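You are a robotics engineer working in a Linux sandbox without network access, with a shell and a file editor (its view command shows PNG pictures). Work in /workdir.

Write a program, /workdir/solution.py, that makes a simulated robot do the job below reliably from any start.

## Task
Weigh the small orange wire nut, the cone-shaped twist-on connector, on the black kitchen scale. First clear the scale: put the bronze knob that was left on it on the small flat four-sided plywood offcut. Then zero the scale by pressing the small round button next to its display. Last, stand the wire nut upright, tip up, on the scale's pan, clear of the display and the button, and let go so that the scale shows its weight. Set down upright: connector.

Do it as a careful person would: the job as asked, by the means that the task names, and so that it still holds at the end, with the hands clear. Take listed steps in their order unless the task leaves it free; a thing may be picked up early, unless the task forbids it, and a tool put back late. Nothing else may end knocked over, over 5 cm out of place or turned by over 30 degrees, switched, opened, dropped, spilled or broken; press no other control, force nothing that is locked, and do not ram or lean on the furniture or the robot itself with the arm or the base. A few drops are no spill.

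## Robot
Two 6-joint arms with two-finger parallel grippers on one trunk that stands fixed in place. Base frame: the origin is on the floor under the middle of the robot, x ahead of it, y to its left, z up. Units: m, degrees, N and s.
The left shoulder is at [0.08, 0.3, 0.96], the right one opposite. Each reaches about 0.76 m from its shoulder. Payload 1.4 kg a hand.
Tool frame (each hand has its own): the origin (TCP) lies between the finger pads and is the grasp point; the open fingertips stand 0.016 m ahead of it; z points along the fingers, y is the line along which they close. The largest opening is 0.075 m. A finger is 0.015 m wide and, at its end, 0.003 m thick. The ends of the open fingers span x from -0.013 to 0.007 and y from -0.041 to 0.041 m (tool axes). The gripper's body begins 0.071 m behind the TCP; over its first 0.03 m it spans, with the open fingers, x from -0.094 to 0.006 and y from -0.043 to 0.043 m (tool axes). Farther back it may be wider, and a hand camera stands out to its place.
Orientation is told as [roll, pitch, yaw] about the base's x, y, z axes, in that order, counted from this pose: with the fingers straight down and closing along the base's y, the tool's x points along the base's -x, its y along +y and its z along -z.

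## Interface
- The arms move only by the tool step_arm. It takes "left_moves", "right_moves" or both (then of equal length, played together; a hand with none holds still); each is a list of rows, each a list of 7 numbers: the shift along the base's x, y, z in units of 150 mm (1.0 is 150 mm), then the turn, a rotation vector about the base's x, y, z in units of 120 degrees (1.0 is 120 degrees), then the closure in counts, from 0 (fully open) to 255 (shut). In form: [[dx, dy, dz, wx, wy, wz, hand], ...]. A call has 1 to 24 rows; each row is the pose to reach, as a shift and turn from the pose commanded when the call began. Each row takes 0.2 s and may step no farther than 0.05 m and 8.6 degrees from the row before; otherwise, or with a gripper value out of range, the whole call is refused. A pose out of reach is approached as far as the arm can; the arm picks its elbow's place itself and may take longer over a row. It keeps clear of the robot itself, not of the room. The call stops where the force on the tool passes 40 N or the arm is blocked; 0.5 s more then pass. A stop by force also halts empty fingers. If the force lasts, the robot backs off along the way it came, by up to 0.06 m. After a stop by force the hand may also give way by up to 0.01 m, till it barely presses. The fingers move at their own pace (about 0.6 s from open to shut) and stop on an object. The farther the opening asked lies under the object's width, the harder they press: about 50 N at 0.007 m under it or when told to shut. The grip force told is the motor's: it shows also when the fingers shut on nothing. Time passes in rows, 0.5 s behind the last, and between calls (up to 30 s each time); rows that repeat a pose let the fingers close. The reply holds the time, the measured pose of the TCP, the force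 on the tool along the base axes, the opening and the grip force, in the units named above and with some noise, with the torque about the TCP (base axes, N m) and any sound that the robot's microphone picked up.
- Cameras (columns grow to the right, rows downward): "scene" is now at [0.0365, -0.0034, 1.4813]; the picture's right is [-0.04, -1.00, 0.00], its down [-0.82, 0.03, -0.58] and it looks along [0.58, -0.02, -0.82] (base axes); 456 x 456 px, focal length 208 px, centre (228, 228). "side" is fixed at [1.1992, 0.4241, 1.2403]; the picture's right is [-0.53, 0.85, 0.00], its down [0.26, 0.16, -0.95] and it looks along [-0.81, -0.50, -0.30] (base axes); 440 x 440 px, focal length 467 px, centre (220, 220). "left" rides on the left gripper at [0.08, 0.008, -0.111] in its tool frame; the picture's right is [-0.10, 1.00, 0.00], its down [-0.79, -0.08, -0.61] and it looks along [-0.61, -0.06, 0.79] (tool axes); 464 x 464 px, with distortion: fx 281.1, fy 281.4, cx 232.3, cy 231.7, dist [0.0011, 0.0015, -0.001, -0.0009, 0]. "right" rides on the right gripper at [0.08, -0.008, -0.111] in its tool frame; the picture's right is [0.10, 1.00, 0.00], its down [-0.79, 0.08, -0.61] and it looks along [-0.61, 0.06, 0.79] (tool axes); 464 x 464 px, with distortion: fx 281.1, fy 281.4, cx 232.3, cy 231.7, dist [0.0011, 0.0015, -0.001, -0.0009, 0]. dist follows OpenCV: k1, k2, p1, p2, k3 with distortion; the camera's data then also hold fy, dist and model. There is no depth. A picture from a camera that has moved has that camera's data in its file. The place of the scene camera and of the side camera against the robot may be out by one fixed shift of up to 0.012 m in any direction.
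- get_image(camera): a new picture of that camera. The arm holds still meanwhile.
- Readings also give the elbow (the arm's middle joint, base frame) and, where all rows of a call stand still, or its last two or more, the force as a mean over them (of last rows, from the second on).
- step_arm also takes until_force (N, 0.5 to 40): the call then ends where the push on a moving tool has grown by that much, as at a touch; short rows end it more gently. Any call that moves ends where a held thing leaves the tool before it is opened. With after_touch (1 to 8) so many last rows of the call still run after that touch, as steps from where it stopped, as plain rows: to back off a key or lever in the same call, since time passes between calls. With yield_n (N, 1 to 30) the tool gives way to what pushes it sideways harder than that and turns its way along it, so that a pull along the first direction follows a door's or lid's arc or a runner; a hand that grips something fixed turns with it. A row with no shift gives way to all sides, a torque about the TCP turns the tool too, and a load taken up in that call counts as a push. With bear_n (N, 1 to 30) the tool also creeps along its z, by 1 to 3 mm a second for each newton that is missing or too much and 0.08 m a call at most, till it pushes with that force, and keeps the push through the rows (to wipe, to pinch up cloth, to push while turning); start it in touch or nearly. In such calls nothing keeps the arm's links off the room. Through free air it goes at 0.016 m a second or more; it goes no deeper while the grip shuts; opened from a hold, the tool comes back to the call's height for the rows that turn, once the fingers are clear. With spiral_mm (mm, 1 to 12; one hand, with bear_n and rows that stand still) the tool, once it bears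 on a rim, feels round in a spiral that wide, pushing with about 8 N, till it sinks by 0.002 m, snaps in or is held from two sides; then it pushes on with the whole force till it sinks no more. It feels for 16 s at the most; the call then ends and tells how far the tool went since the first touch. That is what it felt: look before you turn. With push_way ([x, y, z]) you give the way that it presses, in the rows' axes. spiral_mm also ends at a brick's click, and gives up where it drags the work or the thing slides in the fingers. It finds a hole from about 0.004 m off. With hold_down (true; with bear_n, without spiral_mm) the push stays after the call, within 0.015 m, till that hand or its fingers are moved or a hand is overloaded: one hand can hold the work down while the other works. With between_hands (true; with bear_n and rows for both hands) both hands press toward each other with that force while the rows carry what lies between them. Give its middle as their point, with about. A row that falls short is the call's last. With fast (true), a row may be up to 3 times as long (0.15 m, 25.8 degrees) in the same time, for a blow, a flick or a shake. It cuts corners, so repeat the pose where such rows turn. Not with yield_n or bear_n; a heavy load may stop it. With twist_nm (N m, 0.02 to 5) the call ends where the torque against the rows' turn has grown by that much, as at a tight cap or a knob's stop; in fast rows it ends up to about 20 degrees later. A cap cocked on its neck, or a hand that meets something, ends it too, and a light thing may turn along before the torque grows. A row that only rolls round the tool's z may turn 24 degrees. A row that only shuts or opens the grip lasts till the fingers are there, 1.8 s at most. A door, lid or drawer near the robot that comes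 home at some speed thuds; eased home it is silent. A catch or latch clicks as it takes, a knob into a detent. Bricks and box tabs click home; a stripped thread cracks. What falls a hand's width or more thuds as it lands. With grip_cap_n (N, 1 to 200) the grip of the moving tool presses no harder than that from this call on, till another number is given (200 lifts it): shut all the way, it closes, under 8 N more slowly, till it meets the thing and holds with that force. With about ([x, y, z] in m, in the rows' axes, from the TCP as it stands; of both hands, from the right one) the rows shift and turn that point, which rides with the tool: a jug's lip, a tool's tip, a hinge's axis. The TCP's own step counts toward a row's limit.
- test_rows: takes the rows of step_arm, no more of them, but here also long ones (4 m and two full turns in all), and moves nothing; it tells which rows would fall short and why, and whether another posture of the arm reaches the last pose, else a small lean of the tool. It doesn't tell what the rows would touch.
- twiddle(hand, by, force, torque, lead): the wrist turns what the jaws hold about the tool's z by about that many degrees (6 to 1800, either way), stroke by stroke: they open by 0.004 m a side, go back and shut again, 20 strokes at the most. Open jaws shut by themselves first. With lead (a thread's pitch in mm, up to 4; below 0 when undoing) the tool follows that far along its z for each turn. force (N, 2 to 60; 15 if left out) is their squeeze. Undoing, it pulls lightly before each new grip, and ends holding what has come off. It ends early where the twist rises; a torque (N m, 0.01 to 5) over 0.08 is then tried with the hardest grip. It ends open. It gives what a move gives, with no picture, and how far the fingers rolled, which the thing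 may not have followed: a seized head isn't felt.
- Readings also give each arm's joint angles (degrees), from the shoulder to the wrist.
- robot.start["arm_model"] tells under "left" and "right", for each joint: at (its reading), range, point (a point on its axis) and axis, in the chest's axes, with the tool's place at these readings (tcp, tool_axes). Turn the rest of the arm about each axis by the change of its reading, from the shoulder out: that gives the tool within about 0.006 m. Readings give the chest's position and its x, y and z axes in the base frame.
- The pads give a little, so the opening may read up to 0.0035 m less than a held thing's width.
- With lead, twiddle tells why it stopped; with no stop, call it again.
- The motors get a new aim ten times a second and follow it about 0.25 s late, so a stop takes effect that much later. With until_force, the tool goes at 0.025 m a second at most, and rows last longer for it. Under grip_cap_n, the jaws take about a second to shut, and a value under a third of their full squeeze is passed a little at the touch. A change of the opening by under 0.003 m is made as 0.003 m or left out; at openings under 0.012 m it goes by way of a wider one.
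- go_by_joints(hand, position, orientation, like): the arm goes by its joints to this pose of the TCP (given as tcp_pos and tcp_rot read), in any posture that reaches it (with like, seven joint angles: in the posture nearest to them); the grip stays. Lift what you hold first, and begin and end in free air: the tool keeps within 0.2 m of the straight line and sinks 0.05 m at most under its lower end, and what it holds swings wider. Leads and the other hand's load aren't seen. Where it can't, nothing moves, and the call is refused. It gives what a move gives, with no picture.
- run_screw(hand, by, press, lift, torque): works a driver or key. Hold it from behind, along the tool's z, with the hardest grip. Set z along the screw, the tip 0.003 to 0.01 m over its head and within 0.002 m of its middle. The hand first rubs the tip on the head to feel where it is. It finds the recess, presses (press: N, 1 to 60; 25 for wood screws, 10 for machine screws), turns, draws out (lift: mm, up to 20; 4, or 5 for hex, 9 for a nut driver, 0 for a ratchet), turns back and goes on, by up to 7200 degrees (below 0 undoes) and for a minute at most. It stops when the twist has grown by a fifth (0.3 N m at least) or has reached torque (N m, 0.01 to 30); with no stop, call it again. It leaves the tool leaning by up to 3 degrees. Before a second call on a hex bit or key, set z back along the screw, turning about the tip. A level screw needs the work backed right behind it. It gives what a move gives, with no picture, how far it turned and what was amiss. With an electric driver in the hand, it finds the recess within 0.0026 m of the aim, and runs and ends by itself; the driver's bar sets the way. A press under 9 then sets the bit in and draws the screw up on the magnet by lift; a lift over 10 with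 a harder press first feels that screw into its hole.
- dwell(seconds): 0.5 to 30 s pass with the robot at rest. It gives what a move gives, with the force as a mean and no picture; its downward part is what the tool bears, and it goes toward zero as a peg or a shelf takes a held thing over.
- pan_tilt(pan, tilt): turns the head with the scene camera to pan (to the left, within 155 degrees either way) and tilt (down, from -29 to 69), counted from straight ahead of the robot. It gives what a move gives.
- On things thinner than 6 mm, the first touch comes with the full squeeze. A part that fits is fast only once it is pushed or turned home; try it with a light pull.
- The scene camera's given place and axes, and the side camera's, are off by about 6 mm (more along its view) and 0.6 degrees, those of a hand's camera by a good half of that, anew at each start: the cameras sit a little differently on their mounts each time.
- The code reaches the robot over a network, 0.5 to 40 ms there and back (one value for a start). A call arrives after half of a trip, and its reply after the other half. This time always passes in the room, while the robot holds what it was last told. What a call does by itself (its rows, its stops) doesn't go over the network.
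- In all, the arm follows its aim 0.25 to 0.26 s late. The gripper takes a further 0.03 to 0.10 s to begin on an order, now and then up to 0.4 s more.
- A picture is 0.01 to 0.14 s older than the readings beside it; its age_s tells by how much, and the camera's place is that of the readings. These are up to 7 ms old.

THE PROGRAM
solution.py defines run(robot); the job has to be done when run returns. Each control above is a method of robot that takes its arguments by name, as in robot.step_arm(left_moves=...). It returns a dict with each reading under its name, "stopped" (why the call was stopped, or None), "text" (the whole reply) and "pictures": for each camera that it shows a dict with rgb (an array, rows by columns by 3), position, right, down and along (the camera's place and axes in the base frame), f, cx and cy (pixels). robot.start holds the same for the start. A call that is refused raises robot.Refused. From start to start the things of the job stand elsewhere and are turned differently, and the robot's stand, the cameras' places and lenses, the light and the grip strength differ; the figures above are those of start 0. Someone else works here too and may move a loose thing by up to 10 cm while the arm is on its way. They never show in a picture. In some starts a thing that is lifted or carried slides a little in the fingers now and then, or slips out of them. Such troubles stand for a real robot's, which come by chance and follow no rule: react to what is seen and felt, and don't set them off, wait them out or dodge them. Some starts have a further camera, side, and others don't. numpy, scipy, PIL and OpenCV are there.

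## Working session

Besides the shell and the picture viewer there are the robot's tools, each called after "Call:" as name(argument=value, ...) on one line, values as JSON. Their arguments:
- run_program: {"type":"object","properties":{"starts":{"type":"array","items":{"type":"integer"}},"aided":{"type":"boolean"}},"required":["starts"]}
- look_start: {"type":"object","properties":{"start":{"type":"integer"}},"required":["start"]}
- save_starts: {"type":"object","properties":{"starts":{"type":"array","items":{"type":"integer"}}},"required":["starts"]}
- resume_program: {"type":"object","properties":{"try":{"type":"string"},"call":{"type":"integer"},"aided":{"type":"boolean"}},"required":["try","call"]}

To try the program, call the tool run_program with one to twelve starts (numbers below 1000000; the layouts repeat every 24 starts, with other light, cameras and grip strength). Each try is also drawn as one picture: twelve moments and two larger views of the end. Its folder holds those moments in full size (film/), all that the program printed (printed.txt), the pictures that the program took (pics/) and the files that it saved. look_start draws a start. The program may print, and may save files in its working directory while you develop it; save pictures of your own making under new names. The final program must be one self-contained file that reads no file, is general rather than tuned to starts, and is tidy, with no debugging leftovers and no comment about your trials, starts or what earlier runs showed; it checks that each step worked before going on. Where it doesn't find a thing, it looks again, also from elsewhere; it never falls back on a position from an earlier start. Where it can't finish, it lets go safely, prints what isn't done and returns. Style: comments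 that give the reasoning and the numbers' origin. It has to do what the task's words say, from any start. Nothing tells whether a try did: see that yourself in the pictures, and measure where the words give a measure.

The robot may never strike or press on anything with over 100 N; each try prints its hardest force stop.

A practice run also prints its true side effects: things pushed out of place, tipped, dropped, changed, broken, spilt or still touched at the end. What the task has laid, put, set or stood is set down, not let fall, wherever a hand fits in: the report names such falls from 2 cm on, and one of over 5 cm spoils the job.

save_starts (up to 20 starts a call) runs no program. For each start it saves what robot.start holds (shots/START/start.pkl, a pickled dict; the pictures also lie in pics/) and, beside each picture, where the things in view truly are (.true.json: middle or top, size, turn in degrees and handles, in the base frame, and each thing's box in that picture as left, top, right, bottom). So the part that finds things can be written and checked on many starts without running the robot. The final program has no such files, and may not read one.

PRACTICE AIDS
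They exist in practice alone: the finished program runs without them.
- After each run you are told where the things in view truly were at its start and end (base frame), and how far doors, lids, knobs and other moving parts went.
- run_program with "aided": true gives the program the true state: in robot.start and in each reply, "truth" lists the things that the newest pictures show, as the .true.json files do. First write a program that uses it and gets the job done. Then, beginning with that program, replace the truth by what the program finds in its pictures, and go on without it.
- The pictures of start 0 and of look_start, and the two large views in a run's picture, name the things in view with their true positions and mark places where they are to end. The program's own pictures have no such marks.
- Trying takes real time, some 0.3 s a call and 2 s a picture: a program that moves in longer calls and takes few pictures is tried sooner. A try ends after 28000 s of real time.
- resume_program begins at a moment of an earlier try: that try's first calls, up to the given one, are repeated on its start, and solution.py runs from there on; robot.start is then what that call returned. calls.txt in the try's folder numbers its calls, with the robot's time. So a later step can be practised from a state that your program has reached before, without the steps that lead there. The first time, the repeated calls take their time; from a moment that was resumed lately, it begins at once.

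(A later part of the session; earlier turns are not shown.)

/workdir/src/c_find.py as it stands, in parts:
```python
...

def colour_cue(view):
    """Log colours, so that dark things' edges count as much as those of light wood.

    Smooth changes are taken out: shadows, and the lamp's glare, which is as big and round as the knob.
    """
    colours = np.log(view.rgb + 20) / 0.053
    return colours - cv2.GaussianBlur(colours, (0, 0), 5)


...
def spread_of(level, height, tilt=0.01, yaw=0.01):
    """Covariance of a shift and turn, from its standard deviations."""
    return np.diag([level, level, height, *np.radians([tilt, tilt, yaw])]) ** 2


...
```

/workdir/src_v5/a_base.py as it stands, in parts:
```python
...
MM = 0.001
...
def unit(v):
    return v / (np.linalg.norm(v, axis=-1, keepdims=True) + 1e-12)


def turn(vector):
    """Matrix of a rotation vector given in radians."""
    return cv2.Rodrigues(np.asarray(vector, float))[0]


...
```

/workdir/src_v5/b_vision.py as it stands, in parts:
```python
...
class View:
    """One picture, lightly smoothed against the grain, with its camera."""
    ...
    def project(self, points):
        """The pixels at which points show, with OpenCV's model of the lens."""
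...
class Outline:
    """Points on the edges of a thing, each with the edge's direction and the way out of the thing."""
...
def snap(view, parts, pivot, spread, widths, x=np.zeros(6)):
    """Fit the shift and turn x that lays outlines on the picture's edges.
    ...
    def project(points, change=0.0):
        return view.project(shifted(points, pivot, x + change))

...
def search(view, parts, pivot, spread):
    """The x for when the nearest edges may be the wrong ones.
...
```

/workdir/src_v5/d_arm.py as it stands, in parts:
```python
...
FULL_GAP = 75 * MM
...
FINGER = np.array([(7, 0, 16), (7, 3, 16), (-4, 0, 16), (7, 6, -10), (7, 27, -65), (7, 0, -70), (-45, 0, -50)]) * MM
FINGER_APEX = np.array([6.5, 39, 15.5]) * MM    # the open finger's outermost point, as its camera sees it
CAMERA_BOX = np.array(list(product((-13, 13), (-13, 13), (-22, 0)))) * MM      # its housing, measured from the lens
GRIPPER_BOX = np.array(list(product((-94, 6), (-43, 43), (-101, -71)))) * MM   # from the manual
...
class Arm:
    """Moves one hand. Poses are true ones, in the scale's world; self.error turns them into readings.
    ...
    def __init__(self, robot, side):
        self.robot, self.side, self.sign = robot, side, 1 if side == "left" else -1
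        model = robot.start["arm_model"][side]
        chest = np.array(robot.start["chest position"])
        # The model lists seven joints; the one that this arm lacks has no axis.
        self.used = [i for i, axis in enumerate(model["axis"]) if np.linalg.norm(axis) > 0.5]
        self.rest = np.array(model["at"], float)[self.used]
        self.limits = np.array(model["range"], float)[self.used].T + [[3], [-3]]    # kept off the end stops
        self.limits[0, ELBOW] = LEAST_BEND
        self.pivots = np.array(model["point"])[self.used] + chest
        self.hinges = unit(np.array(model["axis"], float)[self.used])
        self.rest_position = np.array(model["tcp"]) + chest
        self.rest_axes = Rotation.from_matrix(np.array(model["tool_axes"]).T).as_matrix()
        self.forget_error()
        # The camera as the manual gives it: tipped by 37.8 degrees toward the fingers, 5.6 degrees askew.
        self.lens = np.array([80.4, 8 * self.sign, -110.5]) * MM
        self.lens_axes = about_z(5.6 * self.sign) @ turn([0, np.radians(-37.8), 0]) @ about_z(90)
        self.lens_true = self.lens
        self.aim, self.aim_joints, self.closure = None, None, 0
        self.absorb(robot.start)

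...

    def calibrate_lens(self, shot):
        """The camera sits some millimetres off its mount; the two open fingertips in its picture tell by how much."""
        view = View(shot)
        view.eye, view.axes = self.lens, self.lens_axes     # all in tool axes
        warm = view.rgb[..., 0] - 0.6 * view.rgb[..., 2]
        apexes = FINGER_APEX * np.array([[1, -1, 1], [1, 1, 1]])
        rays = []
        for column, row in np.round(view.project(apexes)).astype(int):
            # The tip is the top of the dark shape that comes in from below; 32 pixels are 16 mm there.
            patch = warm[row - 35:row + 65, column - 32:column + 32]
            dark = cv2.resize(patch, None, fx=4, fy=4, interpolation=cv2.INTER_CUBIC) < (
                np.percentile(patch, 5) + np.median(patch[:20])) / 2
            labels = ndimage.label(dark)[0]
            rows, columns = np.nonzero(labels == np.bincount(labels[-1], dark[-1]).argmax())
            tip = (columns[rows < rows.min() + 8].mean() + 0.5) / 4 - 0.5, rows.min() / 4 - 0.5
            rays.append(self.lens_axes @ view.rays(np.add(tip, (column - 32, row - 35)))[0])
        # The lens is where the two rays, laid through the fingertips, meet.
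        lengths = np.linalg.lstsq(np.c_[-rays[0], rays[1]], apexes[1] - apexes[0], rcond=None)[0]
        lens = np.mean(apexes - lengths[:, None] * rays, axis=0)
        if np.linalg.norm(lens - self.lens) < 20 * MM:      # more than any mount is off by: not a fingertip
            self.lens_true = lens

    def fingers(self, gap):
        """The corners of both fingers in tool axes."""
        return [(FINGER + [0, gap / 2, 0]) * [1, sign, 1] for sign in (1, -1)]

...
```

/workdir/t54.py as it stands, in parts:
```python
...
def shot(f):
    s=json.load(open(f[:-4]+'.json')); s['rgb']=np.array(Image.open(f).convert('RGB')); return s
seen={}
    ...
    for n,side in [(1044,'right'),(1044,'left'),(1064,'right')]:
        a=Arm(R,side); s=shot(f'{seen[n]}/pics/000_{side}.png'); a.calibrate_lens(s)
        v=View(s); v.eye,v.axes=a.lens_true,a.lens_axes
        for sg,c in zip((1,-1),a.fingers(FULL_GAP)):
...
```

```bash
cd /workdir && cp -r src src_v5b && python3 - <<'EOF'
import re
f='src/d_arm.py'; s=open(f).read()
old=s[s.index("FINGER_APEX = "):s.index("CAMERA_BOX")]
new='''# Its inner (-1) and outer (1) edge as the hand camera sees them, fitted to hand pictures within 0.3 pixels.
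FINGER_EDGES = {-1: np.array([(7, 0, 15.8), (-7.6, 0, 14.2), (-37.7, 0, -30)]) * MM,
                1: np.array([(7, 1.3, 15), (7, 6.5, -13.3), (7, 19.8, -45)]) * MM}
'''
s=s.replace(old,new)
old=s[s.index("    def calibrate_lens"):s.index("    def fingers(self")]
new='''    def calibrate_lens(self, shot):
        """The camera sits some millimetres off its mount; the open fingers' outline in its picture tells how."""
        view = View(shot)
        view.eye, view.axes = self.lens, self.lens_axes     # all in tool axes
        edges = []
        for sign, (out, corners) in product((1, -1), FINGER_EDGES.items()):
            corners = (corners + [0, FULL_GAP / 2, 0]) * [1, sign, 1]
            for start, end in zip(corners, corners[1:]):
                count = round(np.linalg.norm(end - start) / (2 * MM))
                edges += [(start + (end - start) * (i + 0.5) / count, unit(end - start), (0, out * sign, 0))
                          for i in range(count)]
        parts = [(Outline(*map(np.array, zip(*edges))), red_cue(view))]
        spread = spread_of(4 * MM, 4 * MM, 0.35, 0.35)      # from the manual
        x, _, match, _ = snap(view, parts, view.eye, spread, (1.5, 1, 1, 1), search(view, parts, view.eye, spread))
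        self.dev = x, match
        if match > 0.5:     # else the manual's figures have to do
            self.lens, self.lens_axes = self.lens + x[:3], turn(x[3:]) @ self.lens_axes

'''
s=s.replace(old,new).replace("        self.lens_true = self.lens\n","").replace("lens_true","lens")
open(f,'w').write(s)
f='src/c_find.py'; s=open(f).read()
s=s.replace('''def colour_cue(view):''','''def red_cue(view):
    """Rises from the dark grey fingers to the wood, even where that is in the shade."""
    return np.log(view.rgb[..., 0] + 20) / 0.053


def colour_cue(view):''')
open(f,'w').write(s)
EOF
grep -n "lens_true\|FINGER_APEX\|ndimage" src/*.py
cat > t56.py <<'EOF'
import time
from t54 import *
N={}; exec(''.join(open(f).read() for f in sorted(glob.glob('src/[a-y]_*.py'))),N)
rows=[]; t=time.time()
for n,d in seen.items():
    for side in ('right','left'):
        s=shot(f'{d}/pics/000_{side}.png')
        a=Arm(R,side); a.calibrate_lens(s); b=N['Arm'](R,side); b.calibrate_lens(s)
        P=np.array([0,0,6])*MM
        old=(P-a.lens_true)@a.lens_axes; new=(P-b.lens)@b.lens_axes
        diff=a.lens_axes@(new-old)*1e3
        rows.append((n,side,diff,b.dev[0],b.dev[1]))
print((time.time()-t)/len(rows))
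D=np.array([r[2] for r in rows]); print('pad diff median',np.median(D,0),'mad',1.48*np.median(np.abs(D-np.median(D,0)),0))
X=np.array([r[3] for r in rows]); print(X[:,:3].mean(0)*1e3,X[:,:3].std(0)*1e3,np.abs(X[:,:3]).max(0)*1e3)
print(np.round(np.percentile([r[4] for r in rows],[0,1,5,50]),2).tolist())
for r in sorted(rows,key=lambda r:-np.linalg.norm(r[2]))[:14]: print(r[0],r[1],r[2],r[3][:3]*1e3,round(r[4],2))
print()
for r in sorted(rows,key=lambda r:r[4])[:6]: print(r[0],r[1],r[2],r[3][:3]*1e3,round(r[4],2))
pickle.dump(rows,open('rows56.pkl','wb'))
EOF
time python3 t56.py
```

```text
src/a_base.py:15:from scipy import ndimage
0.3237890498082441
pad diff median [0.5 0.  0.7] mad [0.2 0.1 0.3]
[-0.3  0.2  0.1] [2.8 2.  3.4] [8.5 6.3 8.8]
[0.81, 0.82, 0.83, 0.87]
1005 left [  8.1  -3.1 -11.8] [-2.6  1.   8.8] 0.86
1053 left [  6.8  -2.6 -10.1] [-0.9 -0.   1.3] 0.86
1064 right [-4.8 -2.1  8.7] [-1.2  0.9  4.4] 0.83
8 right [-3.8 -1.7  7.4] [-2.9  1.8  6.6] 0.87
1032 right [-2.3 -1.1  5. ] [1.9 1.  1.3] 0.86
72 right [0.2 0.  1.3] [-6.4  1.7  7.8] 0.86
1063 right [0.5 0.2 1.2] [-0.7  1.8  4.6] 0.88
1001 left [ 0.6 -0.1  1.1] [-5.  -0.6  5.1] 0.85
1055 left [ 0.  -0.3  1.3] [-1.8 -2.5  2.7] 0.82
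58 left [0.3 0.  1.2] [-6.5  1.3  4.9] 0.84
185 left [ 0.5 -0.2  1.2] [-0.5 -0.6  3. ] 0.89
1037 right [0.2 0.1 1.3] [-4.4 -1.1 -1.5] 0.88
21 left [ 0.6 -0.2  1.1] [-4.5  0.5  1.5] 0.87
5 left [ 0.4 -0.2  1.2] [-0.4 -2.9 -0.4] 0.86

60 right [ 0.  -0.1  1.2] [-8.5 -1.2  6. ] 0.81
60 left [ 0.4 -0.   0.4] [ 2.6  1.1 -3.7] 0.82
3 left [ 0.4 -0.1  0.6] [ 1.6  0.4 -6. ] 0.82
1013 left [0.2 0.1 0.9] [ 0.5  1.  -4.7] 0.82
1055 left [ 0.  -0.3  1.3] [-1.8 -2.5  2.7] 0.82
1044 left [ 0.5 -0.1  0.9] [-2.5  4.4  0.9] 0.82
real	1m26.803s
user	1m24.822s
sys	0m2.652s
```

```bash
cd /workdir && cat > t57.py <<'EOF'
from t54 import *
N={}; exec(''.join(open(f).read() for f in sorted(glob.glob('src/[a-y]_*.py'))),N)
ims=[]
for n,side in [(1005,'left'),(1053,'left'),(1064,'right'),(8,'right'),(1032,'right'),(60,'right')]:
    s=shot(f'{seen[n]}/pics/000_{side}.png'); b=N['Arm'](R,side); b.calibrate_lens(s)
    v=View(s); v.eye,v.axes=b.lens,b.lens_axes
    S=2.4; M=np.array([[S,0,-S*105],[0,S,-S*165]]); im=cv2.warpAffine(s['rgb'],M,(620,330),flags=cv2.INTER_CUBIC)
    for sg in (1,-1):
        for c in N['FINGER_EDGES'].values():
            p=v.project((c+[0,FULL_GAP/2,0])*[1,sg,1])@M[:,:2].T+M[:,2]
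            cv2.polylines(im,[np.int32(np.round(p*8))],False,(0,255,0),1,cv2.LINE_AA,3)
    cv2.putText(im,str(n)+side,(2,14),0,.5,(255,255,0)); ims.append(im)
cv2.imwrite('v/m.png',np.vstack([np.hstack(ims[i:i+3]) for i in (0,3)])[...,::-1])
EOF
python3 t57.py
```

```text
(no output)
```

View /workdir/v/m.png

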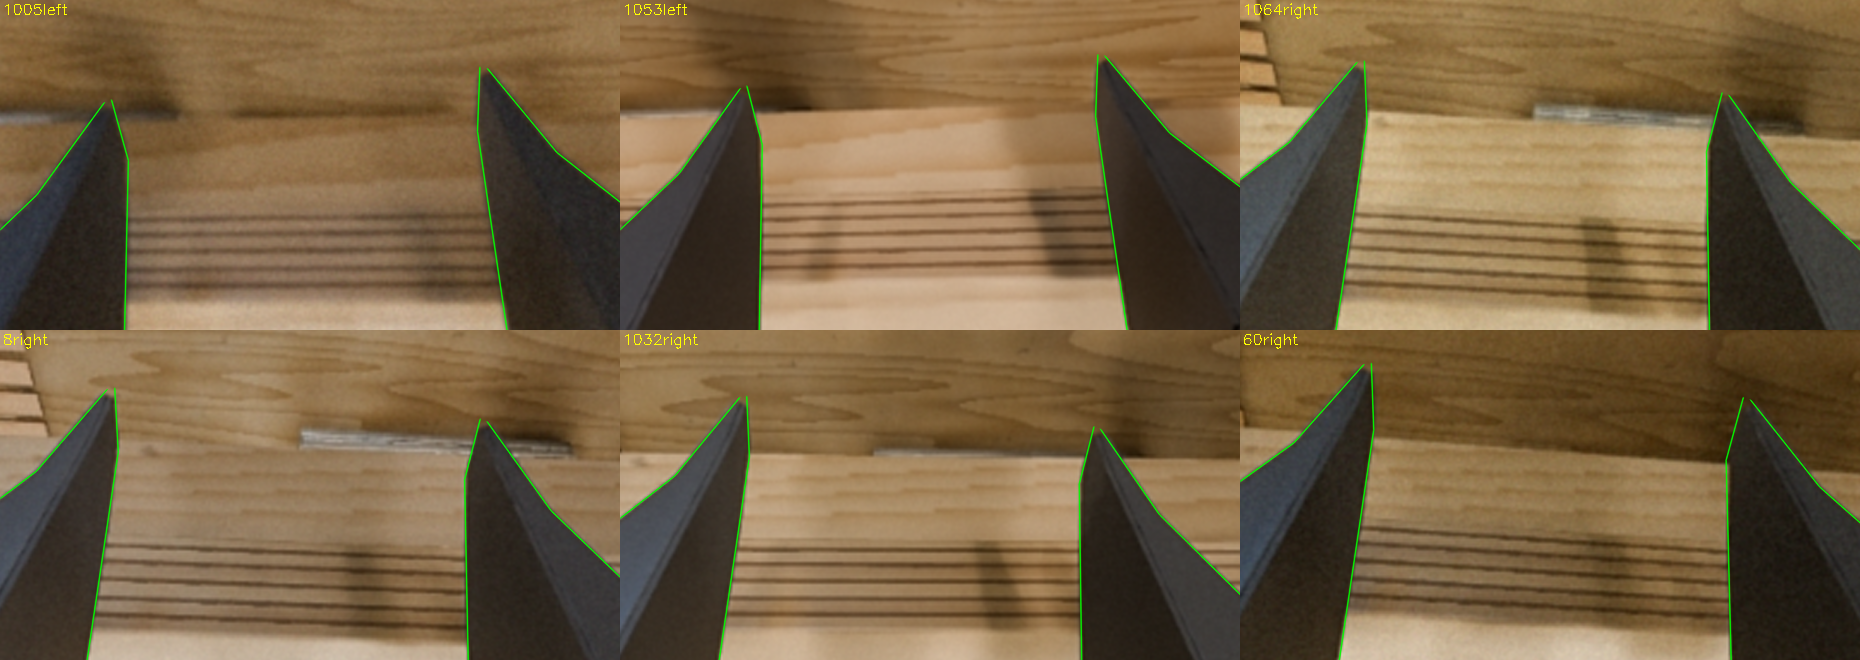

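```bash
cd /workdir && sed -i '/self.dev = x, match/d' src/d_arm.py && sed -i '/^from scipy import ndimage$/d' src/a_base.py && cat src/[a-y]_*.py > solution.py && cp solution.py final_candidate6.py && cp -r src src_v6 && awk 'length>120' solution.py; python3 -m pyflakes solution.py 2>&1 | head; python3 -c "import ast;ast.parse(open('solution.py').read())"; diff final_candidate5.py solution.py; ls runs | sed 's/_start/ /' | awk '{a[$1]=a[$1]" "$2} END{for(k in a) print k, a[k]}' | sort | tail -14
```

```text
python3.13: No module named pyflakes
15d14
< from scipy import ndimage
326a326,330
> def red_cue(view):
>     """Rises from the dark grey fingers to the wood, even where that is in the shade."""
>     return np.log(view.rgb[..., 0] + 20) / 0.053
> 
> 
522c526,528
< FINGER_APEX = np.array([6.5, 39, 15.5]) * MM    # the open finger's outermost point, as its camera sees it
---
> # Its inner (-1) and outer (1) edge as the hand camera sees them, fitted to hand pictures within 0.3 pixels.
> FINGER_EDGES = {-1: np.array([(7, 0, 15.8), (-7.6, 0, 14.2), (-37.7, 0, -30)]) * MM,
>                 1: np.array([(7, 1.3, 15), (7, 6.5, -13.3), (7, 19.8, -45)]) * MM}
561d566
<         self.lens_true = self.lens
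698c703
<         """The camera sits some millimetres off its mount; the two open fingertips in its picture tell by how much."""
---
>         """The camera sits some millimetres off its mount; the open fingers' outline in its picture tells how."""
701,717c706,717
<         warm = view.rgb[..., 0] - 0.6 * view.rgb[..., 2]
<         apexes = FINGER_APEX * np.array([[1, -1, 1], [1, 1, 1]])
<         rays = []
<         for column, row in np.round(view.project(apexes)).astype(int):
<             # The tip is the top of the dark shape that comes in from below; 32 pixels are 16 mm there.
<             patch = warm[row - 35:row + 65, column - 32:column + 32]
<             dark = cv2.resize(patch, None, fx=4, fy=4, interpolation=cv2.INTER_CUBIC) < (
<                 np.percentile(patch, 5) + np.median(patch[:20])) / 2
<             labels = ndimage.label(dark)[0]
<             rows, columns = np.nonzero(labels == np.bincount(labels[-1], dark[-1]).argmax())
<             tip = (columns[rows < rows.min() + 8].mean() + 0.5) / 4 - 0.5, rows.min() / 4 - 0.5
<             rays.append(self.lens_axes @ view.rays(np.add(tip, (column - 32, row - 35)))[0])
<         # The lens is where the two rays, laid through the fingertips, meet.
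<         lengths = np.linalg.lstsq(np.c_[-rays[0], rays[1]], apexes[1] - apexes[0], rcond=None)[0]
<         lens = np.mean(apexes - lengths[:, None] * rays, axis=0)
<         if np.linalg.norm(lens - self.lens) < 20 * MM:      # more than any mount is off by: not a fingertip
<             self.lens_true = lens
---
>         edges = []
>         for sign, (out, corners) in product((1, -1), FINGER_EDGES.items()):
>             corners = (corners + [0, FULL_GAP / 2, 0]) * [1, sign, 1]
>             for start, end in zip(corners, corners[1:]):
>                 count = round(np.linalg.norm(end - start) / (2 * MM))
>                 edges += [(start + (end - start) * (i + 0.5) / count, unit(end - start), (0, out * sign, 0))
>                           for i in range(count)]
>         parts = [(Outline(*map(np.array, zip(*edges))), red_cue(view))]
>         spread = spread_of(4 * MM, 4 * MM, 0.35, 0.35)      # from the manual
>         x, _, match, _ = snap(view, parts, view.eye, spread, (1.5, 1, 1, 1), search(view, parts, view.eye, spread))
>         if match > 0.5:     # else the manual's figures have to do
>             self.lens, self.lens_axes = self.lens + x[:3], turn(x[3:]) @ self.lens_axes
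727c727
<         return np.r_[fingers, self.lens_true + CAMERA_BOX @ self.lens_axes.T, GRIPPER_BOX]
---
>         return np.r_[fingers, self.lens + CAMERA_BOX @ self.lens_axes.T, GRIPPER_BOX]
732c732
<         view.eye, view.axes = position + axes @ self.lens_true, axes @ self.lens_axes
---
>         view.eye, view.axes = position + axes @ self.lens, axes @ self.lens_axes
737c737
<         view.eye, view.axes, hidden = self.lens_true, self.lens_axes, np.zeros_like(view.free)
---
>         view.eye, view.axes, hidden = self.lens, self.lens_axes, np.zeros_like(view.free)
025  0 1005
026  1012 1013 1014 1015 1016 1017 1018 1019 1020 1021 1022 1023
027  1024 1025 1026 1027 1028 1029 1030 1031 1032 1033 1034 1035
028  1032
029  1032
030  1032
031  1005 1012 1013 1014 1015 1016 1017 1018 1019 1020 1021 1032
032  1012 1016 1032
033  1032 1036 1037 1038 1039 1040 1041 1042 1043 1044 1045 1046
034  1047 1048 1049 1050 1051 1052 1053 1054 1055 1056 1057 1058
035  1047
036  1047
037  1059 1060 1061 1062 1063 1064 1065 1066 1067 1068 1069 1070
038  1064
```

Call:
run_program(starts=[1064,1032,1071,1072,1073,1074,1075,1076,1077,1078,1079,1080])

```text
start 1064: the program ran to its end; ended at 128 s after 83 calls; force stops 0; side effects: none; picture: runs/039_start1064/film.png
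truly, at the start (base frame, m): bronze cabinet knob middle [0.617, 0.04, 0.911], turned -113.0 degrees; plywood offcut middle [0.604, -0.146, 0.889], turned -142.0 degrees; kitchen scale tare button middle [0.564, -0.005, 0.899], slid to -0.0 (shut 0.0, open 0.002); wire connector middle [0.712, 0.249, 0.892], turned 63.0 degrees; kitchen scale pan top [0.668, 0.05, 0.898], turned -90.0 degrees; shelf support clip middle [0.66, 0.31, 0.886], turned 90.0 degrees; kitchen scale middle [0.65, 0.05, 0.889], turned -90.0 degrees; cedar shim middle [0.71, -0.53, 0.883], turned 88.0 degrees; cedar shim middle [0.76, -0.53, 0.883], turned 93.0 degrees; second hinge screw middle [0.83, 0.214, 0.912], slid to 0.0 (shut 0.0, open 0.014)
truly, at the end (base frame, m): bronze cabinet knob middle [0.602, -0.145, 0.911], turned -130.0 degrees; plywood offcut middle [0.604, -0.146, 0.889], turned -142.0 degrees; kitchen scale tare button middle [0.564, -0.005, 0.899], slid to -0.0 (shut 0.0, open 0.002); wire connector middle [0.653, 0.05, 0.91], turned 45.0 degrees; kitchen scale pan top [0.668, 0.05, 0.898], turned -90.0 degrees; shelf support clip middle [0.66, 0.31, 0.886], turned 90.0 degrees; cedar shim middle [0.71, -0.53, 0.883], turned 88.0 degrees; cedar shim middle [0.76, -0.53, 0.883], turned 93.0 degrees; vise sliding jaw middle [0.517, -0.83, 0.96], slid to 0.0 (shut 0.0, open 0.048); flat marking pencil middle [0.77, 0.682, 0.883], turned 98.0 degrees
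truly, parts that move: kitchen scale tare button slides from 0 (shut) to 2 (open) mm: -0 at the start, -0 to 2 on the way, -0 at the end; second hinge screw slides from 0 (shut) to 14 (open) mm: 0 at the start, 0 to 0 on the way, 0 at the end; vise sliding jaw slides from 0 (shut) to 48 (open) mm: 0 at the start, 0 to 0 on the way, 0 at the end; first hinge screw slides from 0 (shut) to 14 (open) mm: 0 at the start, 0 to 0 on the way, 0 at the end; third hinge screw slides from 0 (shut) to 14 (open) mm: 0 at the start, 0 to 0 on the way, 0 at the end; fourth hinge screw slides from 0 (shut) to 14 (open) mm: 14 at the start, 14 to 14 on the way, 14 at the end

start 1032: the program ran to its end; ended at 127 s after 75 calls; force stops 0; side effects: none; picture: runs/039_start1032/film.png
truly, at the start (base frame, m): bronze cabinet knob middle [0.658, 0.044, 0.911], turned 164.0 degrees; plywood offcut middle [0.658, -0.272, 0.889], turned 1.0 degrees; kitchen scale tare button middle [0.564, -0.055, 0.899], slid to -0.0 (shut 0.0, open 0.002); wire connector middle [0.701, 0.257, 0.892], turned 124.0 degrees; kitchen scale pan top [0.668, 0.0, 0.898], turned -90.0 degrees; shelf support clip middle [0.66, 0.26, 0.886], turned 90.0 degrees; kitchen scale middle [0.65, 0.0, 0.889], turned -90.0 degrees; cedar shim middle [0.71, -0.58, 0.883], turned 88.0 degrees; third hinge screw middle [0.83, 0.356, 0.912], slid to 0.0 (shut 0.0, open 0.014); cedar shim middle [0.76, -0.58, 0.883], turned 93.0 degrees
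truly, at the end (base frame, m): bronze cabinet knob middle [0.658, -0.273, 0.911], turned 156.0 degrees; plywood offcut middle [0.658, -0.271, 0.889], turned 1.0 degrees; kitchen scale tare button middle [0.564, -0.055, 0.899], slid to -0.0 (shut 0.0, open 0.002); wire connector middle [0.652, 0.014, 0.91], turned 103.0 degrees; kitchen scale pan top [0.668, 0.0, 0.898], turned -90.0 degrees; cedar shim middle [0.71, -0.58, 0.883], turned 88.0 degrees; shelf support clip middle [0.66, 0.26, 0.886], turned 90.0 degrees; cedar shim middle [0.76, -0.58, 0.883], turned 93.0 degrees; vise crank handle middle [0.401, -0.88, 0.959], turned to 0.0 degrees (shut 0.0, open 2880.0); vise sliding jaw middle [0.517, -0.88, 0.96], slid to 0.0 (shut 0.0, open 0.048); flat marking pencil middle [0.77, 0.632, 0.883], turned 98.0 degrees
truly, parts that move: kitchen scale tare button slides from 0 (shut) to 2 (open) mm: -0 at the start, -0 to 2 on the way, -0 at the end; third hinge screw slides from 0 (shut) to 14 (open) mm: 0 at the start, 0 to 0 on the way, 0 at the end; vise crank handle turns from 0 (shut) to 2880 (open) degrees: 0 at the start, 0 to 0 on the way, 0 at the end; vise sliding jaw slides from 0 (shut) to 48 (open) mm: 0 at the start, 0 to 0 on the way, 0 at the end; first hinge screw slides from 0 (shut) to 14 (open) mm: 0 at the start, 0 to 0 on the way, 0 at the end; second hinge screw slides from 0 (shut) to 14 (open) mm: 0 at the start, 0 to 0 on the way, 0 at the end; fourth hinge screw slides from 0 (shut) to 14 (open) mm: 14 at the start, 14 to 14 on the way, 14 at the end; first dowel slides from 0 (shut) to 16 (open) mm: 0 at the start, 0 to 0 on the way, 0 at the end

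start 1071: the program ran to its end; ended at 123 s after 73 calls; force stops 0; side effects: none; picture: runs/039_start1071/film.png
truly, at the start (base frame, m): bronze cabinet knob middle [0.66, 0.024, 0.911], turned -100.0 degrees; plywood offcut middle [0.577, -0.161, 0.889], turned 127.0 degrees; kitchen scale tare button middle [0.564, -0.005, 0.899], slid to -0.0 (shut 0.0, open 0.002); wire connector middle [0.655, 0.23, 0.892], turned 27.0 degrees; kitchen scale pan top [0.668, 0.05, 0.898], turned -90.0 degrees; shelf support clip middle [0.66, 0.31, 0.886], turned 90.0 degrees; kitchen scale middle [0.65, 0.05, 0.889], turned -90.0 degrees; cedar shim middle [0.71, -0.53, 0.883], turned 88.0 degrees; cedar shim middle [0.76, -0.53, 0.883], turned 93.0 degrees
truly, at the end (base frame, m): bronze cabinet knob middle [0.576, -0.161, 0.911], turned -113.0 degrees; plywood offcut middle [0.577, -0.161, 0.889], turned 128.0 degrees; kitchen scale tare button middle [0.564, -0.005, 0.899], slid to -0.0 (shut 0.0, open 0.002); wire connector middle [0.652, 0.05, 0.91], turned 12.0 degrees; kitchen scale pan top [0.668, 0.05, 0.898], turned -90.0 degrees; shelf support clip middle [0.66, 0.31, 0.886], turned 90.0 degrees; cedar shim middle [0.71, -0.53, 0.883], turned 88.0 degrees; vise sliding jaw middle [0.517, -0.83, 0.96], slid to 0.0 (shut 0.0, open 0.048); cedar shim middle [0.76, -0.53, 0.883], turned 93.0 degrees; flat marking pencil middle [0.77, 0.682, 0.883], turned 98.0 degrees
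truly, parts that move: kitchen scale tare button slides from 0 (shut) to 2 (open) mm: -0 at the start, -0 to 2 on the way, -0 at the end; vise crank handle turns from 0 (shut) to 2880 (open) degrees: 0 at the start, 0 to 0 on the way, 0 at the end; vise sliding jaw slides from 0 (shut) to 48 (open) mm: 0 at the start, 0 to 0 on the way, 0 at the end; first hinge screw slides from 0 (shut) to 14 (open) mm: 0 at the start, 0 to 0 on the way, 0 at the end; second hinge screw slides from 0 (shut) to 14 (open) mm: 0 at the start, 0 to 0 on the way, 0 at the end; third hinge screw slides from 0 (shut) to 14 (open) mm: 0 at the start, 0 to 0 on the way, 0 at the end; fourth hinge screw slides from 0 (shut) to 14 (open) mm: 14 at the start, 14 to 14 on the way, 14 at the end

start 1072: the program ran to its end; ended at 149 s after 96 calls; force stops 0; side effects: none; picture: runs/039_start1072/film.png
truly, at the start (base frame, m): bronze cabinet knob middle [0.619, -0.096, 0.911], turned 165.0 degrees; plywood offcut middle [0.68, -0.265, 0.889], turned 49.0 degrees; kitchen scale tare button middle [0.564, -0.155, 0.899], slid to -0.0 (shut 0.0, open 0.002); wire connector middle [0.699, 0.097, 0.892], turned 158.0 degrees; kitchen scale pan top [0.668, -0.1, 0.898], turned -90.0 degrees; shelf support clip middle [0.66, 0.16, 0.886], turned 90.0 degrees; kitchen scale middle [0.65, -0.1, 0.889], turned -90.0 degrees; flat marking pencil middle [0.77, 0.532, 0.883], turned 98.0 degrees; third hinge screw middle [0.83, 0.256, 0.912], slid to 0.0 (shut 0.0, open 0.014)
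truly, at the end (base frame, m): bronze cabinet knob middle [0.679, -0.268, 0.911], turned 152.0 degrees; plywood offcut middle [0.68, -0.265, 0.889], turned 49.0 degrees; kitchen scale tare button middle [0.564, -0.155, 0.899], slid to -0.0 (shut 0.0, open 0.002); wire connector middle [0.625, -0.077, 0.91], turned 141.0 degrees; kitchen scale pan top [0.668, -0.1, 0.898], turned -90.0 degrees; cedar shim middle [0.71, -0.68, 0.883], turned 88.0 degrees; flat marking pencil middle [0.77, 0.532, 0.883], turned 98.0 degrees; shelf support clip middle [0.66, 0.16, 0.886], turned 90.0 degrees; cedar shim middle [0.76, -0.68, 0.883], turned 93.0 degrees; marking awl middle [0.824, 0.51, 0.894], turned 94.0 degrees
truly, parts that move: kitchen scale tare button slides from 0 (shut) to 2 (open) mm: -0 at the start, -0 to 2 on the way, -0 at the end; third hinge screw slides from 0 (shut) to 14 (open) mm: 0 at the start, 0 to 0 on the way, 0 at the end; first hinge screw slides from 0 (shut) to 14 (open) mm: 0 at the start, 0 to 0 on the way, 0 at the end; second hinge screw slides from 0 (shut) to 14 (open) mm: 0 at the start, 0 to 0 on the way, 0 at the end; fourth hinge screw slides from 0 (shut) to 14 (open) mm: 14 at the start, 14 to 14 on the way, 14 at the end
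Trying to put the knob on the offcut: the knob is no longer where it was seen.

start 1073: the program ran to its end; ended at 218 s after 126 calls; force stops 0; side effects: none; picture: runs/039_start1073/film.png
truly, at the start (base frame, m): bronze cabinet knob middle [0.765, 0.023, 0.911], turned 77.0 degrees; plywood offcut middle [0.63, -0.139, 0.889], turned 123.0 degrees; kitchen scale tare button middle [0.614, -0.005, 0.899], slid to -0.0 (shut 0.0, open 0.002); wire connector middle [0.794, 0.314, 0.892], turned -121.0 degrees; kitchen scale pan top [0.718, 0.05, 0.898], turned -90.0 degrees; shelf support clip middle [0.71, 0.31, 0.886], turned 90.0 degrees; kitchen scale middle [0.7, 0.05, 0.889], turned -90.0 degrees; cedar shim middle [0.76, -0.53, 0.883], turned 88.0 degrees
truly, at the end (base frame, m): bronze cabinet knob middle [0.632, -0.138, 0.911], turned 66.0 degrees; plywood offcut middle [0.63, -0.139, 0.889], turned 123.0 degrees; kitchen scale tare button middle [0.614, -0.005, 0.899], slid to -0.0 (shut 0.0, open 0.002); wire connector middle [0.703, 0.064, 0.91], turned -145.0 degrees; kitchen scale pan top [0.718, 0.05, 0.898], turned -90.0 degrees; shelf support clip middle [0.71, 0.31, 0.886], turned 90.0 degrees; vise crank handle middle [0.451, -0.83, 0.959], turned to 0.0 degrees (shut 0.0, open 2880.0); cedar shim middle [0.76, -0.53, 0.883], turned 88.0 degrees; vise sliding jaw middle [0.567, -0.83, 0.96], slid to 0.0 (shut 0.0, open 0.048); cedar shim middle [0.81, -0.53, 0.883], turned 93.0 degrees
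truly, parts that move: kitchen scale tare button slides from 0 (shut) to 2 (open) mm: -0 at the start, -0 to 2 on the way, -0 at the end; vise sliding jaw slides from 0 (shut) to 48 (open) mm: 0 at the start, 0 to 0 on the way, 0 at the end; first hinge screw slides from 0 (shut) to 14 (open) mm: 0 at the start, 0 to 0 on the way, 0 at the end; second hinge screw slides from 0 (shut) to 14 (open) mm: 0 at the start, 0 to 0 on the way, 0 at the end; third hinge screw slides from 0 (shut) to 14 (open) mm: 0 at the start, 0 to 0 on the way, 0 at the end; fourth hinge screw slides from 0 (shut) to 14 (open) mm: 14 at the start, 14 to 14 on the way, 14 at the end; first dowel slides from 0 (shut) to 16 (open) mm: 0 at the start, 0 to 0 on the way, 0 at the end; vise crank handle turns from 0 (shut) to 2880 (open) degrees: 0 at the start, 0 to 0 on the way, 0 at the end

start 1074: the program ran to its end; ended at 137 s after 83 calls; force stops 0; side effects: none; picture: runs/039_start1074/film.png
truly, at the start (base frame, m): bronze cabinet knob middle [0.673, -0.008, 0.911], turned 77.0 degrees; plywood offcut middle [0.545, -0.218, 0.889], turned -109.0 degrees; kitchen scale tare button middle [0.564, -0.105, 0.899], slid to -0.0 (shut 0.0, open 0.002); wire connector middle [0.586, 0.095, 0.892], turned -139.0 degrees; kitchen scale pan top [0.668, -0.05, 0.898], turned -90.0 degrees; shelf support clip middle [0.66, 0.21, 0.886], turned 90.0 degrees; kitchen scale middle [0.65, -0.05, 0.889], turned -90.0 degrees; cedar shim middle [0.71, -0.63, 0.883], turned 88.0 degrees
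truly, at the end (base frame, m): bronze cabinet knob middle [0.546, -0.217, 0.911], turned 58.0 degrees; plywood offcut middle [0.545, -0.218, 0.889], turned -109.0 degrees; kitchen scale tare button middle [0.564, -0.105, 0.899], slid to -0.0 (shut 0.0, open 0.002); wire connector middle [0.634, -0.036, 0.91], turned -147.0 degrees; kitchen scale pan top [0.668, -0.05, 0.898], turned -90.0 degrees; cedar shim middle [0.71, -0.63, 0.883], turned 88.0 degrees; shelf support clip middle [0.66, 0.21, 0.886], turned 90.0 degrees; cedar shim middle [0.76, -0.63, 0.883], turned 93.0 degrees; flat marking pencil middle [0.77, 0.582, 0.883], turned 98.0 degrees; marking awl middle [0.824, 0.56, 0.894], turned 94.0 degrees
truly, parts that move: kitchen scale tare button slides from 0 (shut) to 2 (open) mm: -0 at the start, -0 to 2 on the way, -0 at the end; first hinge screw slides from 0 (shut) to 14 (open) mm: 0 at the start, 0 to 0 on the way, 0 at the end; second hinge screw slides from 0 (shut) to 14 (open) mm: 0 at the start, 0 to 0 on the way, 0 at the end; third hinge screw slides from 0 (shut) to 14 (open) mm: 0 at the start, 0 to 0 on the way, 0 at the end

start 1075: the program ran to its end; ended at 132 s after 79 calls; force stops 0; side effects: none; picture: runs/039_start1075/film.png
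truly, at the start (base frame, m): bronze cabinet knob middle [0.623, 0.007, 0.911], turned -15.0 degrees; plywood offcut middle [0.543, -0.188, 0.889], turned -82.0 degrees; kitchen scale tare button middle [0.564, -0.005, 0.899], slid to -0.0 (shut 0.0, open 0.002); wire connector middle [0.58, 0.301, 0.892], turned -66.0 degrees; kitchen scale pan top [0.668, 0.05, 0.898], turned -90.0 degrees; shelf support clip middle [0.66, 0.31, 0.886], turned 90.0 degrees; kitchen scale middle [0.65, 0.05, 0.889], turned -90.0 degrees; cedar shim middle [0.71, -0.53, 0.883], turned 88.0 degrees; cedar shim middle [0.76, -0.53, 0.883], turned 93.0 degrees
truly, at the end (base frame, m): bronze cabinet knob middle [0.538, -0.189, 0.911], turned -33.0 degrees; plywood offcut middle [0.543, -0.188, 0.889], turned -82.0 degrees; kitchen scale tare button middle [0.564, -0.005, 0.899], slid to -0.0 (shut 0.0, open 0.002); wire connector middle [0.65, 0.064, 0.91], turned -88.0 degrees; kitchen scale pan top [0.668, 0.05, 0.898], turned -90.0 degrees; shelf support clip middle [0.66, 0.31, 0.886], turned 90.0 degrees; cedar shim middle [0.71, -0.53, 0.883], turned 88.0 degrees; vise sliding jaw middle [0.517, -0.83, 0.96], slid to 0.0 (shut 0.0, open 0.048); cedar shim middle [0.76, -0.53, 0.883], turned 93.0 degrees
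truly, parts that move: kitchen scale tare button slides from 0 (shut) to 2 (open) mm: -0 at the start, -0 to 2 on the way, -0 at the end; vise crank handle turns from 0 (shut) to 2880 (open) degrees: 0 at the start, 0 to 0 on the way, 0 at the end; vise sliding jaw slides from 0 (shut) to 48 (open) mm: 0 at the start, 0 to 0 on the way, 0 at the end; first hinge screw slides from 0 (shut) to 14 (open) mm: 0 at the start, 0 to 0 on the way, 0 at the end; second hinge screw slides from 0 (shut) to 14 (open) mm: 0 at the start, 0 to 0 on the way, 0 at the end; third hinge screw slides from 0 (shut) to 14 (open) mm: 0 at the start, 0 to 0 on the way, 0 at the end

start 1076: the program ran to its end; ended at 151 s after 87 calls; force stops 0; side effects: none; picture: runs/039_start1076/film.png
truly, at the start (base frame, m): bronze cabinet knob middle [0.615, 0.091, 0.911], turned -45.0 degrees; plywood offcut middle [0.668, -0.202, 0.889], turned -23.0 degrees; kitchen scale tare button middle [0.564, -0.005, 0.899], slid to -0.0 (shut 0.0, open 0.002); wire connector middle [0.569, 0.209, 0.892], turned 178.0 degrees; kitchen scale pan top [0.668, 0.05, 0.898], turned -90.0 degrees; shelf support clip middle [0.66, 0.31, 0.886], turned 90.0 degrees; kitchen scale middle [0.65, 0.05, 0.889], turned -90.0 degrees; cedar shim middle [0.71, -0.53, 0.883], turned 88.0 degrees
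truly, at the end (base frame, m): bronze cabinet knob middle [0.665, -0.205, 0.911], turned -69.0 degrees; plywood offcut middle [0.668, -0.202, 0.889], turned -23.0 degrees; kitchen scale tare button middle [0.564, -0.005, 0.899], slid to -0.0 (shut 0.0, open 0.002); wire connector middle [0.651, 0.048, 0.91], turned 165.0 degrees; kitchen scale pan top [0.668, 0.05, 0.898], turned -90.0 degrees; shelf support clip middle [0.66, 0.31, 0.886], turned 90.0 degrees; cedar shim middle [0.71, -0.53, 0.883], turned 88.0 degrees; vise sliding jaw middle [0.517, -0.83, 0.96], slid to 0.0 (shut 0.0, open 0.048); cedar shim middle [0.76, -0.53, 0.883], turned 93.0 degrees; flat marking pencil middle [0.77, 0.682, 0.883], turned 98.0 degrees
truly, parts that move: kitchen scale tare button slides from 0 (shut) to 2 (open) mm: -0 at the start, -0 to 2 on the way, -0 at the end; vise sliding jaw slides from 0 (shut) to 48 (open) mm: 0 at the start, 0 to 0 on the way, 0 at the end; first hinge screw slides from 0 (shut) to 14 (open) mm: 0 at the start, 0 to 0 on the way, 0 at the end; second hinge screw slides from 0 (shut) to 14 (open) mm: 0 at the start, 0 to 0 on the way, 0 at the end; third hinge screw slides from 0 (shut) to 14 (open) mm: 0 at the start, 0 to 0 on the way, 0 at the end
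Trying to put the knob on the offcut: the knob is no longer where it was seen.

start 1077: the program ran to its end; ended at 172 s after 101 calls; force stops 0; side effects: none; picture: runs/039_start1077/film.png
truly, at the start (base frame, m): bronze cabinet knob middle [0.665, 0.064, 0.911], turned 134.0 degrees; plywood offcut middle [0.676, -0.165, 0.889], turned 136.0 degrees; kitchen scale tare button middle [0.564, -0.005, 0.899], slid to -0.0 (shut 0.0, open 0.002); wire connector middle [0.625, 0.325, 0.892], turned 30.0 degrees; kitchen scale pan top [0.668, 0.05, 0.898], turned -90.0 degrees; shelf support clip middle [0.66, 0.31, 0.886], turned 90.0 degrees; kitchen scale middle [0.65, 0.05, 0.889], turned -90.0 degrees; cedar shim middle [0.71, -0.53, 0.883], turned 88.0 degrees; cedar shim middle [0.76, -0.53, 0.883], turned 93.0 degrees; second hinge screw middle [0.83, 0.214, 0.912], slid to 0.0 (shut 0.0, open 0.014)
truly, at the end (base frame, m): bronze cabinet knob middle [0.676, -0.164, 0.911], turned 116.0 degrees; plywood offcut middle [0.676, -0.165, 0.889], turned 136.0 degrees; kitchen scale tare button middle [0.564, -0.005, 0.899], slid to -0.0 (shut 0.0, open 0.002); wire connector middle [0.652, 0.064, 0.91], turned 7.0 degrees; kitchen scale pan top [0.668, 0.05, 0.898], turned -90.0 degrees; shelf support clip middle [0.66, 0.31, 0.886], turned 90.0 degrees; cedar shim middle [0.71, -0.53, 0.883], turned 88.0 degrees; vise crank handle middle [0.401, -0.83, 0.959], turned to 0.0 degrees (shut 0.0, open 2880.0); cedar shim middle [0.76, -0.53, 0.883], turned 93.0 degrees; vise sliding jaw middle [0.517, -0.83, 0.96], slid to 0.0 (shut 0.0, open 0.048); flat marking pencil middle [0.77, 0.682, 0.883], turned 98.0 degrees
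truly, parts that move: kitchen scale tare button slides from 0 (shut) to 2 (open) mm: -0 at the start, -0 to 2 on the way, -0 at the end; second hinge screw slides from 0 (shut) to 14 (open) mm: 0 at the start, 0 to 0 on the way, 0 at the end; vise crank handle turns from 0 (shut) to 2880 (open) degrees: 0 at the start, 0 to 0 on the way, 0 at the end; vise sliding jaw slides from 0 (shut) to 48 (open) mm: 0 at the start, 0 to 0 on the way, 0 at the end; first hinge screw slides from 0 (shut) to 14 (open) mm: 0 at the start, 0 to 0 on the way, 0 at the end; third hinge screw slides from 0 (shut) to 14 (open) mm: 0 at the start, 0 to 0 on the way, 0 at the end

start 1078: the program ran to its end; ended at 125 s after 77 calls; force stops 0; side effects: none; picture: runs/039_start1078/film.png
truly, at the start (base frame, m): bronze cabinet knob middle [0.638, -0.008, 0.911], turned -132.0 degrees; plywood offcut middle [0.609, -0.262, 0.889], turned 9.0 degrees; kitchen scale tare button middle [0.564, -0.055, 0.899], slid to -0.0 (shut 0.0, open 0.002); wire connector middle [0.642, 0.186, 0.892], turned -27.0 degrees; kitchen scale pan top [0.668, 0.0, 0.898], turned -90.0 degrees; shelf support clip middle [0.66, 0.26, 0.886], turned 90.0 degrees; kitchen scale middle [0.65, 0.0, 0.889], turned -90.0 degrees; cedar shim middle [0.71, -0.58, 0.883], turned 88.0 degrees; cedar shim middle [0.76, -0.58, 0.883], turned 93.0 degrees
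truly, at the end (base frame, m): bronze cabinet knob middle [0.608, -0.263, 0.911], turned -155.0 degrees; plywood offcut middle [0.609, -0.262, 0.889], turned 9.0 degrees; kitchen scale tare button middle [0.564, -0.055, 0.899], slid to -0.0 (shut 0.0, open 0.002); wire connector middle [0.639, 0.028, 0.91], turned -41.0 degrees; kitchen scale pan top [0.668, 0.0, 0.898], turned -90.0 degrees; cedar shim middle [0.71, -0.58, 0.883], turned 88.0 degrees; shelf support clip middle [0.66, 0.26, 0.886], turned 90.0 degrees; cedar shim middle [0.76, -0.58, 0.883], turned 93.0 degrees; flat marking pencil middle [0.77, 0.632, 0.883], turned 98.0 degrees; vise crank handle middle [0.401, -0.88, 0.959], turned to 0.0 degrees (shut 0.0, open 2880.0); vise sliding jaw middle [0.517, -0.88, 0.96], slid to 0.0 (shut 0.0, open 0.048); marking awl middle [0.824, 0.61, 0.894], turned 94.0 degrees
truly, parts that move: kitchen scale tare button slides from 0 (shut) to 2 (open) mm: -0 at the start, -0 to 2 on the way, -0 at the end; vise crank handle turns from 0 (shut) to 2880 (open) degrees: 0 at the start, 0 to 0 on the way, 0 at the end; vise sliding jaw slides from 0 (shut) to 48 (open) mm: 0 at the start, 0 to 0 on the way, 0 at the end; first hinge screw slides from 0 (shut) to 14 (open) mm: 0 at the start, 0 to 0 on the way, 0 at the end; second hinge screw slides from 0 (shut) to 14 (open) mm: 0 at the start, 0 to 0 on the way, 0 at the end; third hinge screw slides from 0 (shut) to 14 (open) mm: 0 at the start, 0 to 0 on the way, 0 at the end; fourth hinge screw slides from 0 (shut) to 14 (open) mm: 14 at the start, 14 to 14 on the way, 14 at the end

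start 1079: the program ran to its end; ended at 152 s after 89 calls; force stops 0; side effects: none; picture: runs/039_start1079/film.png
truly, at the start (base frame, m): bronze cabinet knob middle [0.668, -0.034, 0.911], turned 145.0 degrees; plywood offcut middle [0.519, -0.236, 0.889], turned 10.0 degrees; kitchen scale tare button middle [0.564, -0.055, 0.899], slid to -0.0 (shut 0.0, open 0.002); wire connector middle [0.614, 0.158, 0.892], turned 141.0 degrees; kitchen scale pan top [0.668, 0.0, 0.898], turned -90.0 degrees; shelf support clip middle [0.66, 0.26, 0.886], turned 90.0 degrees; kitchen scale middle [0.65, 0.0, 0.889], turned -90.0 degrees; cedar shim middle [0.71, -0.58, 0.883], turned 88.0 degrees; cedar shim middle [0.76, -0.58, 0.883], turned 93.0 degrees
truly, at the end (base frame, m): bronze cabinet knob middle [0.518, -0.239, 0.911], turned 129.0 degrees; plywood offcut middle [0.519, -0.236, 0.889], turned 10.0 degrees; kitchen scale tare button middle [0.564, -0.055, 0.899], slid to -0.0 (shut 0.0, open 0.002); wire connector middle [0.658, 0.012, 0.91], turned 128.0 degrees; kitchen scale pan top [0.668, 0.0, 0.898], turned -90.0 degrees; cedar shim middle [0.71, -0.58, 0.883], turned 88.0 degrees; shelf support clip middle [0.66, 0.26, 0.886], turned 90.0 degrees; cedar shim middle [0.76, -0.58, 0.883], turned 93.0 degrees; flat marking pencil middle [0.77, 0.632, 0.883], turned 98.0 degrees; vise crank handle middle [0.401, -0.88, 0.959], turned to 0.0 degrees (shut 0.0, open 2880.0); vise sliding jaw middle [0.517, -0.88, 0.96], slid to 0.0 (shut 0.0, open 0.048); marking awl middle [0.824, 0.61, 0.894], turned 94.0 degrees
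truly, parts that move: kitchen scale tare button slides from 0 (shut) to 2 (open) mm: -0 at the start, -0 to 2 on the way, -0 at the end; vise crank handle turns from 0 (shut) to 2880 (open) degrees: 0 at the start, 0 to 0 on the way, 0 at the end; vise sliding jaw slides from 0 (shut) to 48 (open) mm: 0 at the start, 0 to 0 on the way, 0 at the end; first hinge screw slides from 0 (shut) to 14 (open) mm: 0 at the start, 0 to 0 on the way, 0 at the end; second hinge screw slides from 0 (shut) to 14 (open) mm: 0 at the start, 0 to 0 on the way, 0 at the end; third hinge screw slides from 0 (shut) to 14 (open) mm: 0 at the start, 0 to 0 on the way, 0 at the end; fourth hinge screw slides from 0 (shut) to 14 (open) mm: 14 at the start, 14 to 14 on the way, 14 at the end
Trying to stand the wire nut on the pan: the wire nut is no longer where it was seen.

start 1080: the program ran to its end; ended at 154 s after 91 calls; force stops 0; side effects: none; picture: runs/039_start1080/film.png
truly, at the start (base frame, m): bronze cabinet knob middle [0.658, 0.044, 0.911], turned 164.0 degrees; plywood offcut middle [0.658, -0.272, 0.889], turned 1.0 degrees; kitchen scale tare button middle [0.564, -0.055, 0.899], slid to -0.0 (shut 0.0, open 0.002); wire connector middle [0.701, 0.257, 0.892], turned 124.0 degrees; kitchen scale pan top [0.668, 0.0, 0.898], turned -90.0 degrees; shelf support clip middle [0.66, 0.26, 0.886], turned 90.0 degrees; kitchen scale middle [0.65, 0.0, 0.889], turned -90.0 degrees; cedar shim middle [0.71, -0.58, 0.883], turned 88.0 degrees; cedar shim middle [0.76, -0.58, 0.883], turned 93.0 degrees
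truly, at the end (base frame, m): bronze cabinet knob middle [0.651, -0.276, 0.911], turned 138.0 degrees; plywood offcut middle [0.658, -0.271, 0.889], turned 1.0 degrees; kitchen scale tare button middle [0.564, -0.055, 0.899], slid to -0.0 (shut 0.0, open 0.002); wire connector middle [0.652, 0.015, 0.91], turned 107.0 degrees; kitchen scale pan top [0.668, 0.0, 0.898], turned -90.0 degrees; cedar shim middle [0.71, -0.58, 0.883], turned 88.0 degrees; shelf support clip middle [0.66, 0.26, 0.886], turned 90.0 degrees; cedar shim middle [0.76, -0.58, 0.883], turned 93.0 degrees; flat marking pencil middle [0.77, 0.632, 0.883], turned 98.0 degrees; vise crank handle middle [0.401, -0.88, 0.959], turned to 0.0 degrees (shut 0.0, open 2880.0); vise sliding jaw middle [0.517, -0.88, 0.96], slid to 0.0 (shut 0.0, open 0.048); marking awl middle [0.824, 0.61, 0.894], turned 94.0 degrees
truly, parts that move: kitchen scale tare button slides from 0 (shut) to 2 (open) mm: -0 at the start, -0 to 2 on the way, -0 at the end; vise crank handle turns from 0 (shut) to 2880 (open) degrees: 0 at the start, 0 to 0 on the way, 0 at the end; vise sliding jaw slides from 0 (shut) to 48 (open) mm: 0 at the start, 0 to 0 on the way, 0 at the end; first hinge screw slides from 0 (shut) to 14 (open) mm: 0 at the start, 0 to 0 on the way, 0 at the end; second hinge screw slides from 0 (shut) to 14 (open) mm: 0 at the start, 0 to 0 on the way, 0 at the end; third hinge screw slides from 0 (shut) to 14 (open) mm: 0 at the start, 0 to 0 on the way, 0 at the end; fourth hinge screw slides from 0 (shut) to 14 (open) mm: 14 at the start, 14 to 14 on the way, 14 at the end; first dowel slides from 0 (shut) to 16 (open) mm: 0 at the start, 0 to 0 on the way, 0 at the end
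Trying to put the knob on the offcut: the knob is no longer where it was seen.
```

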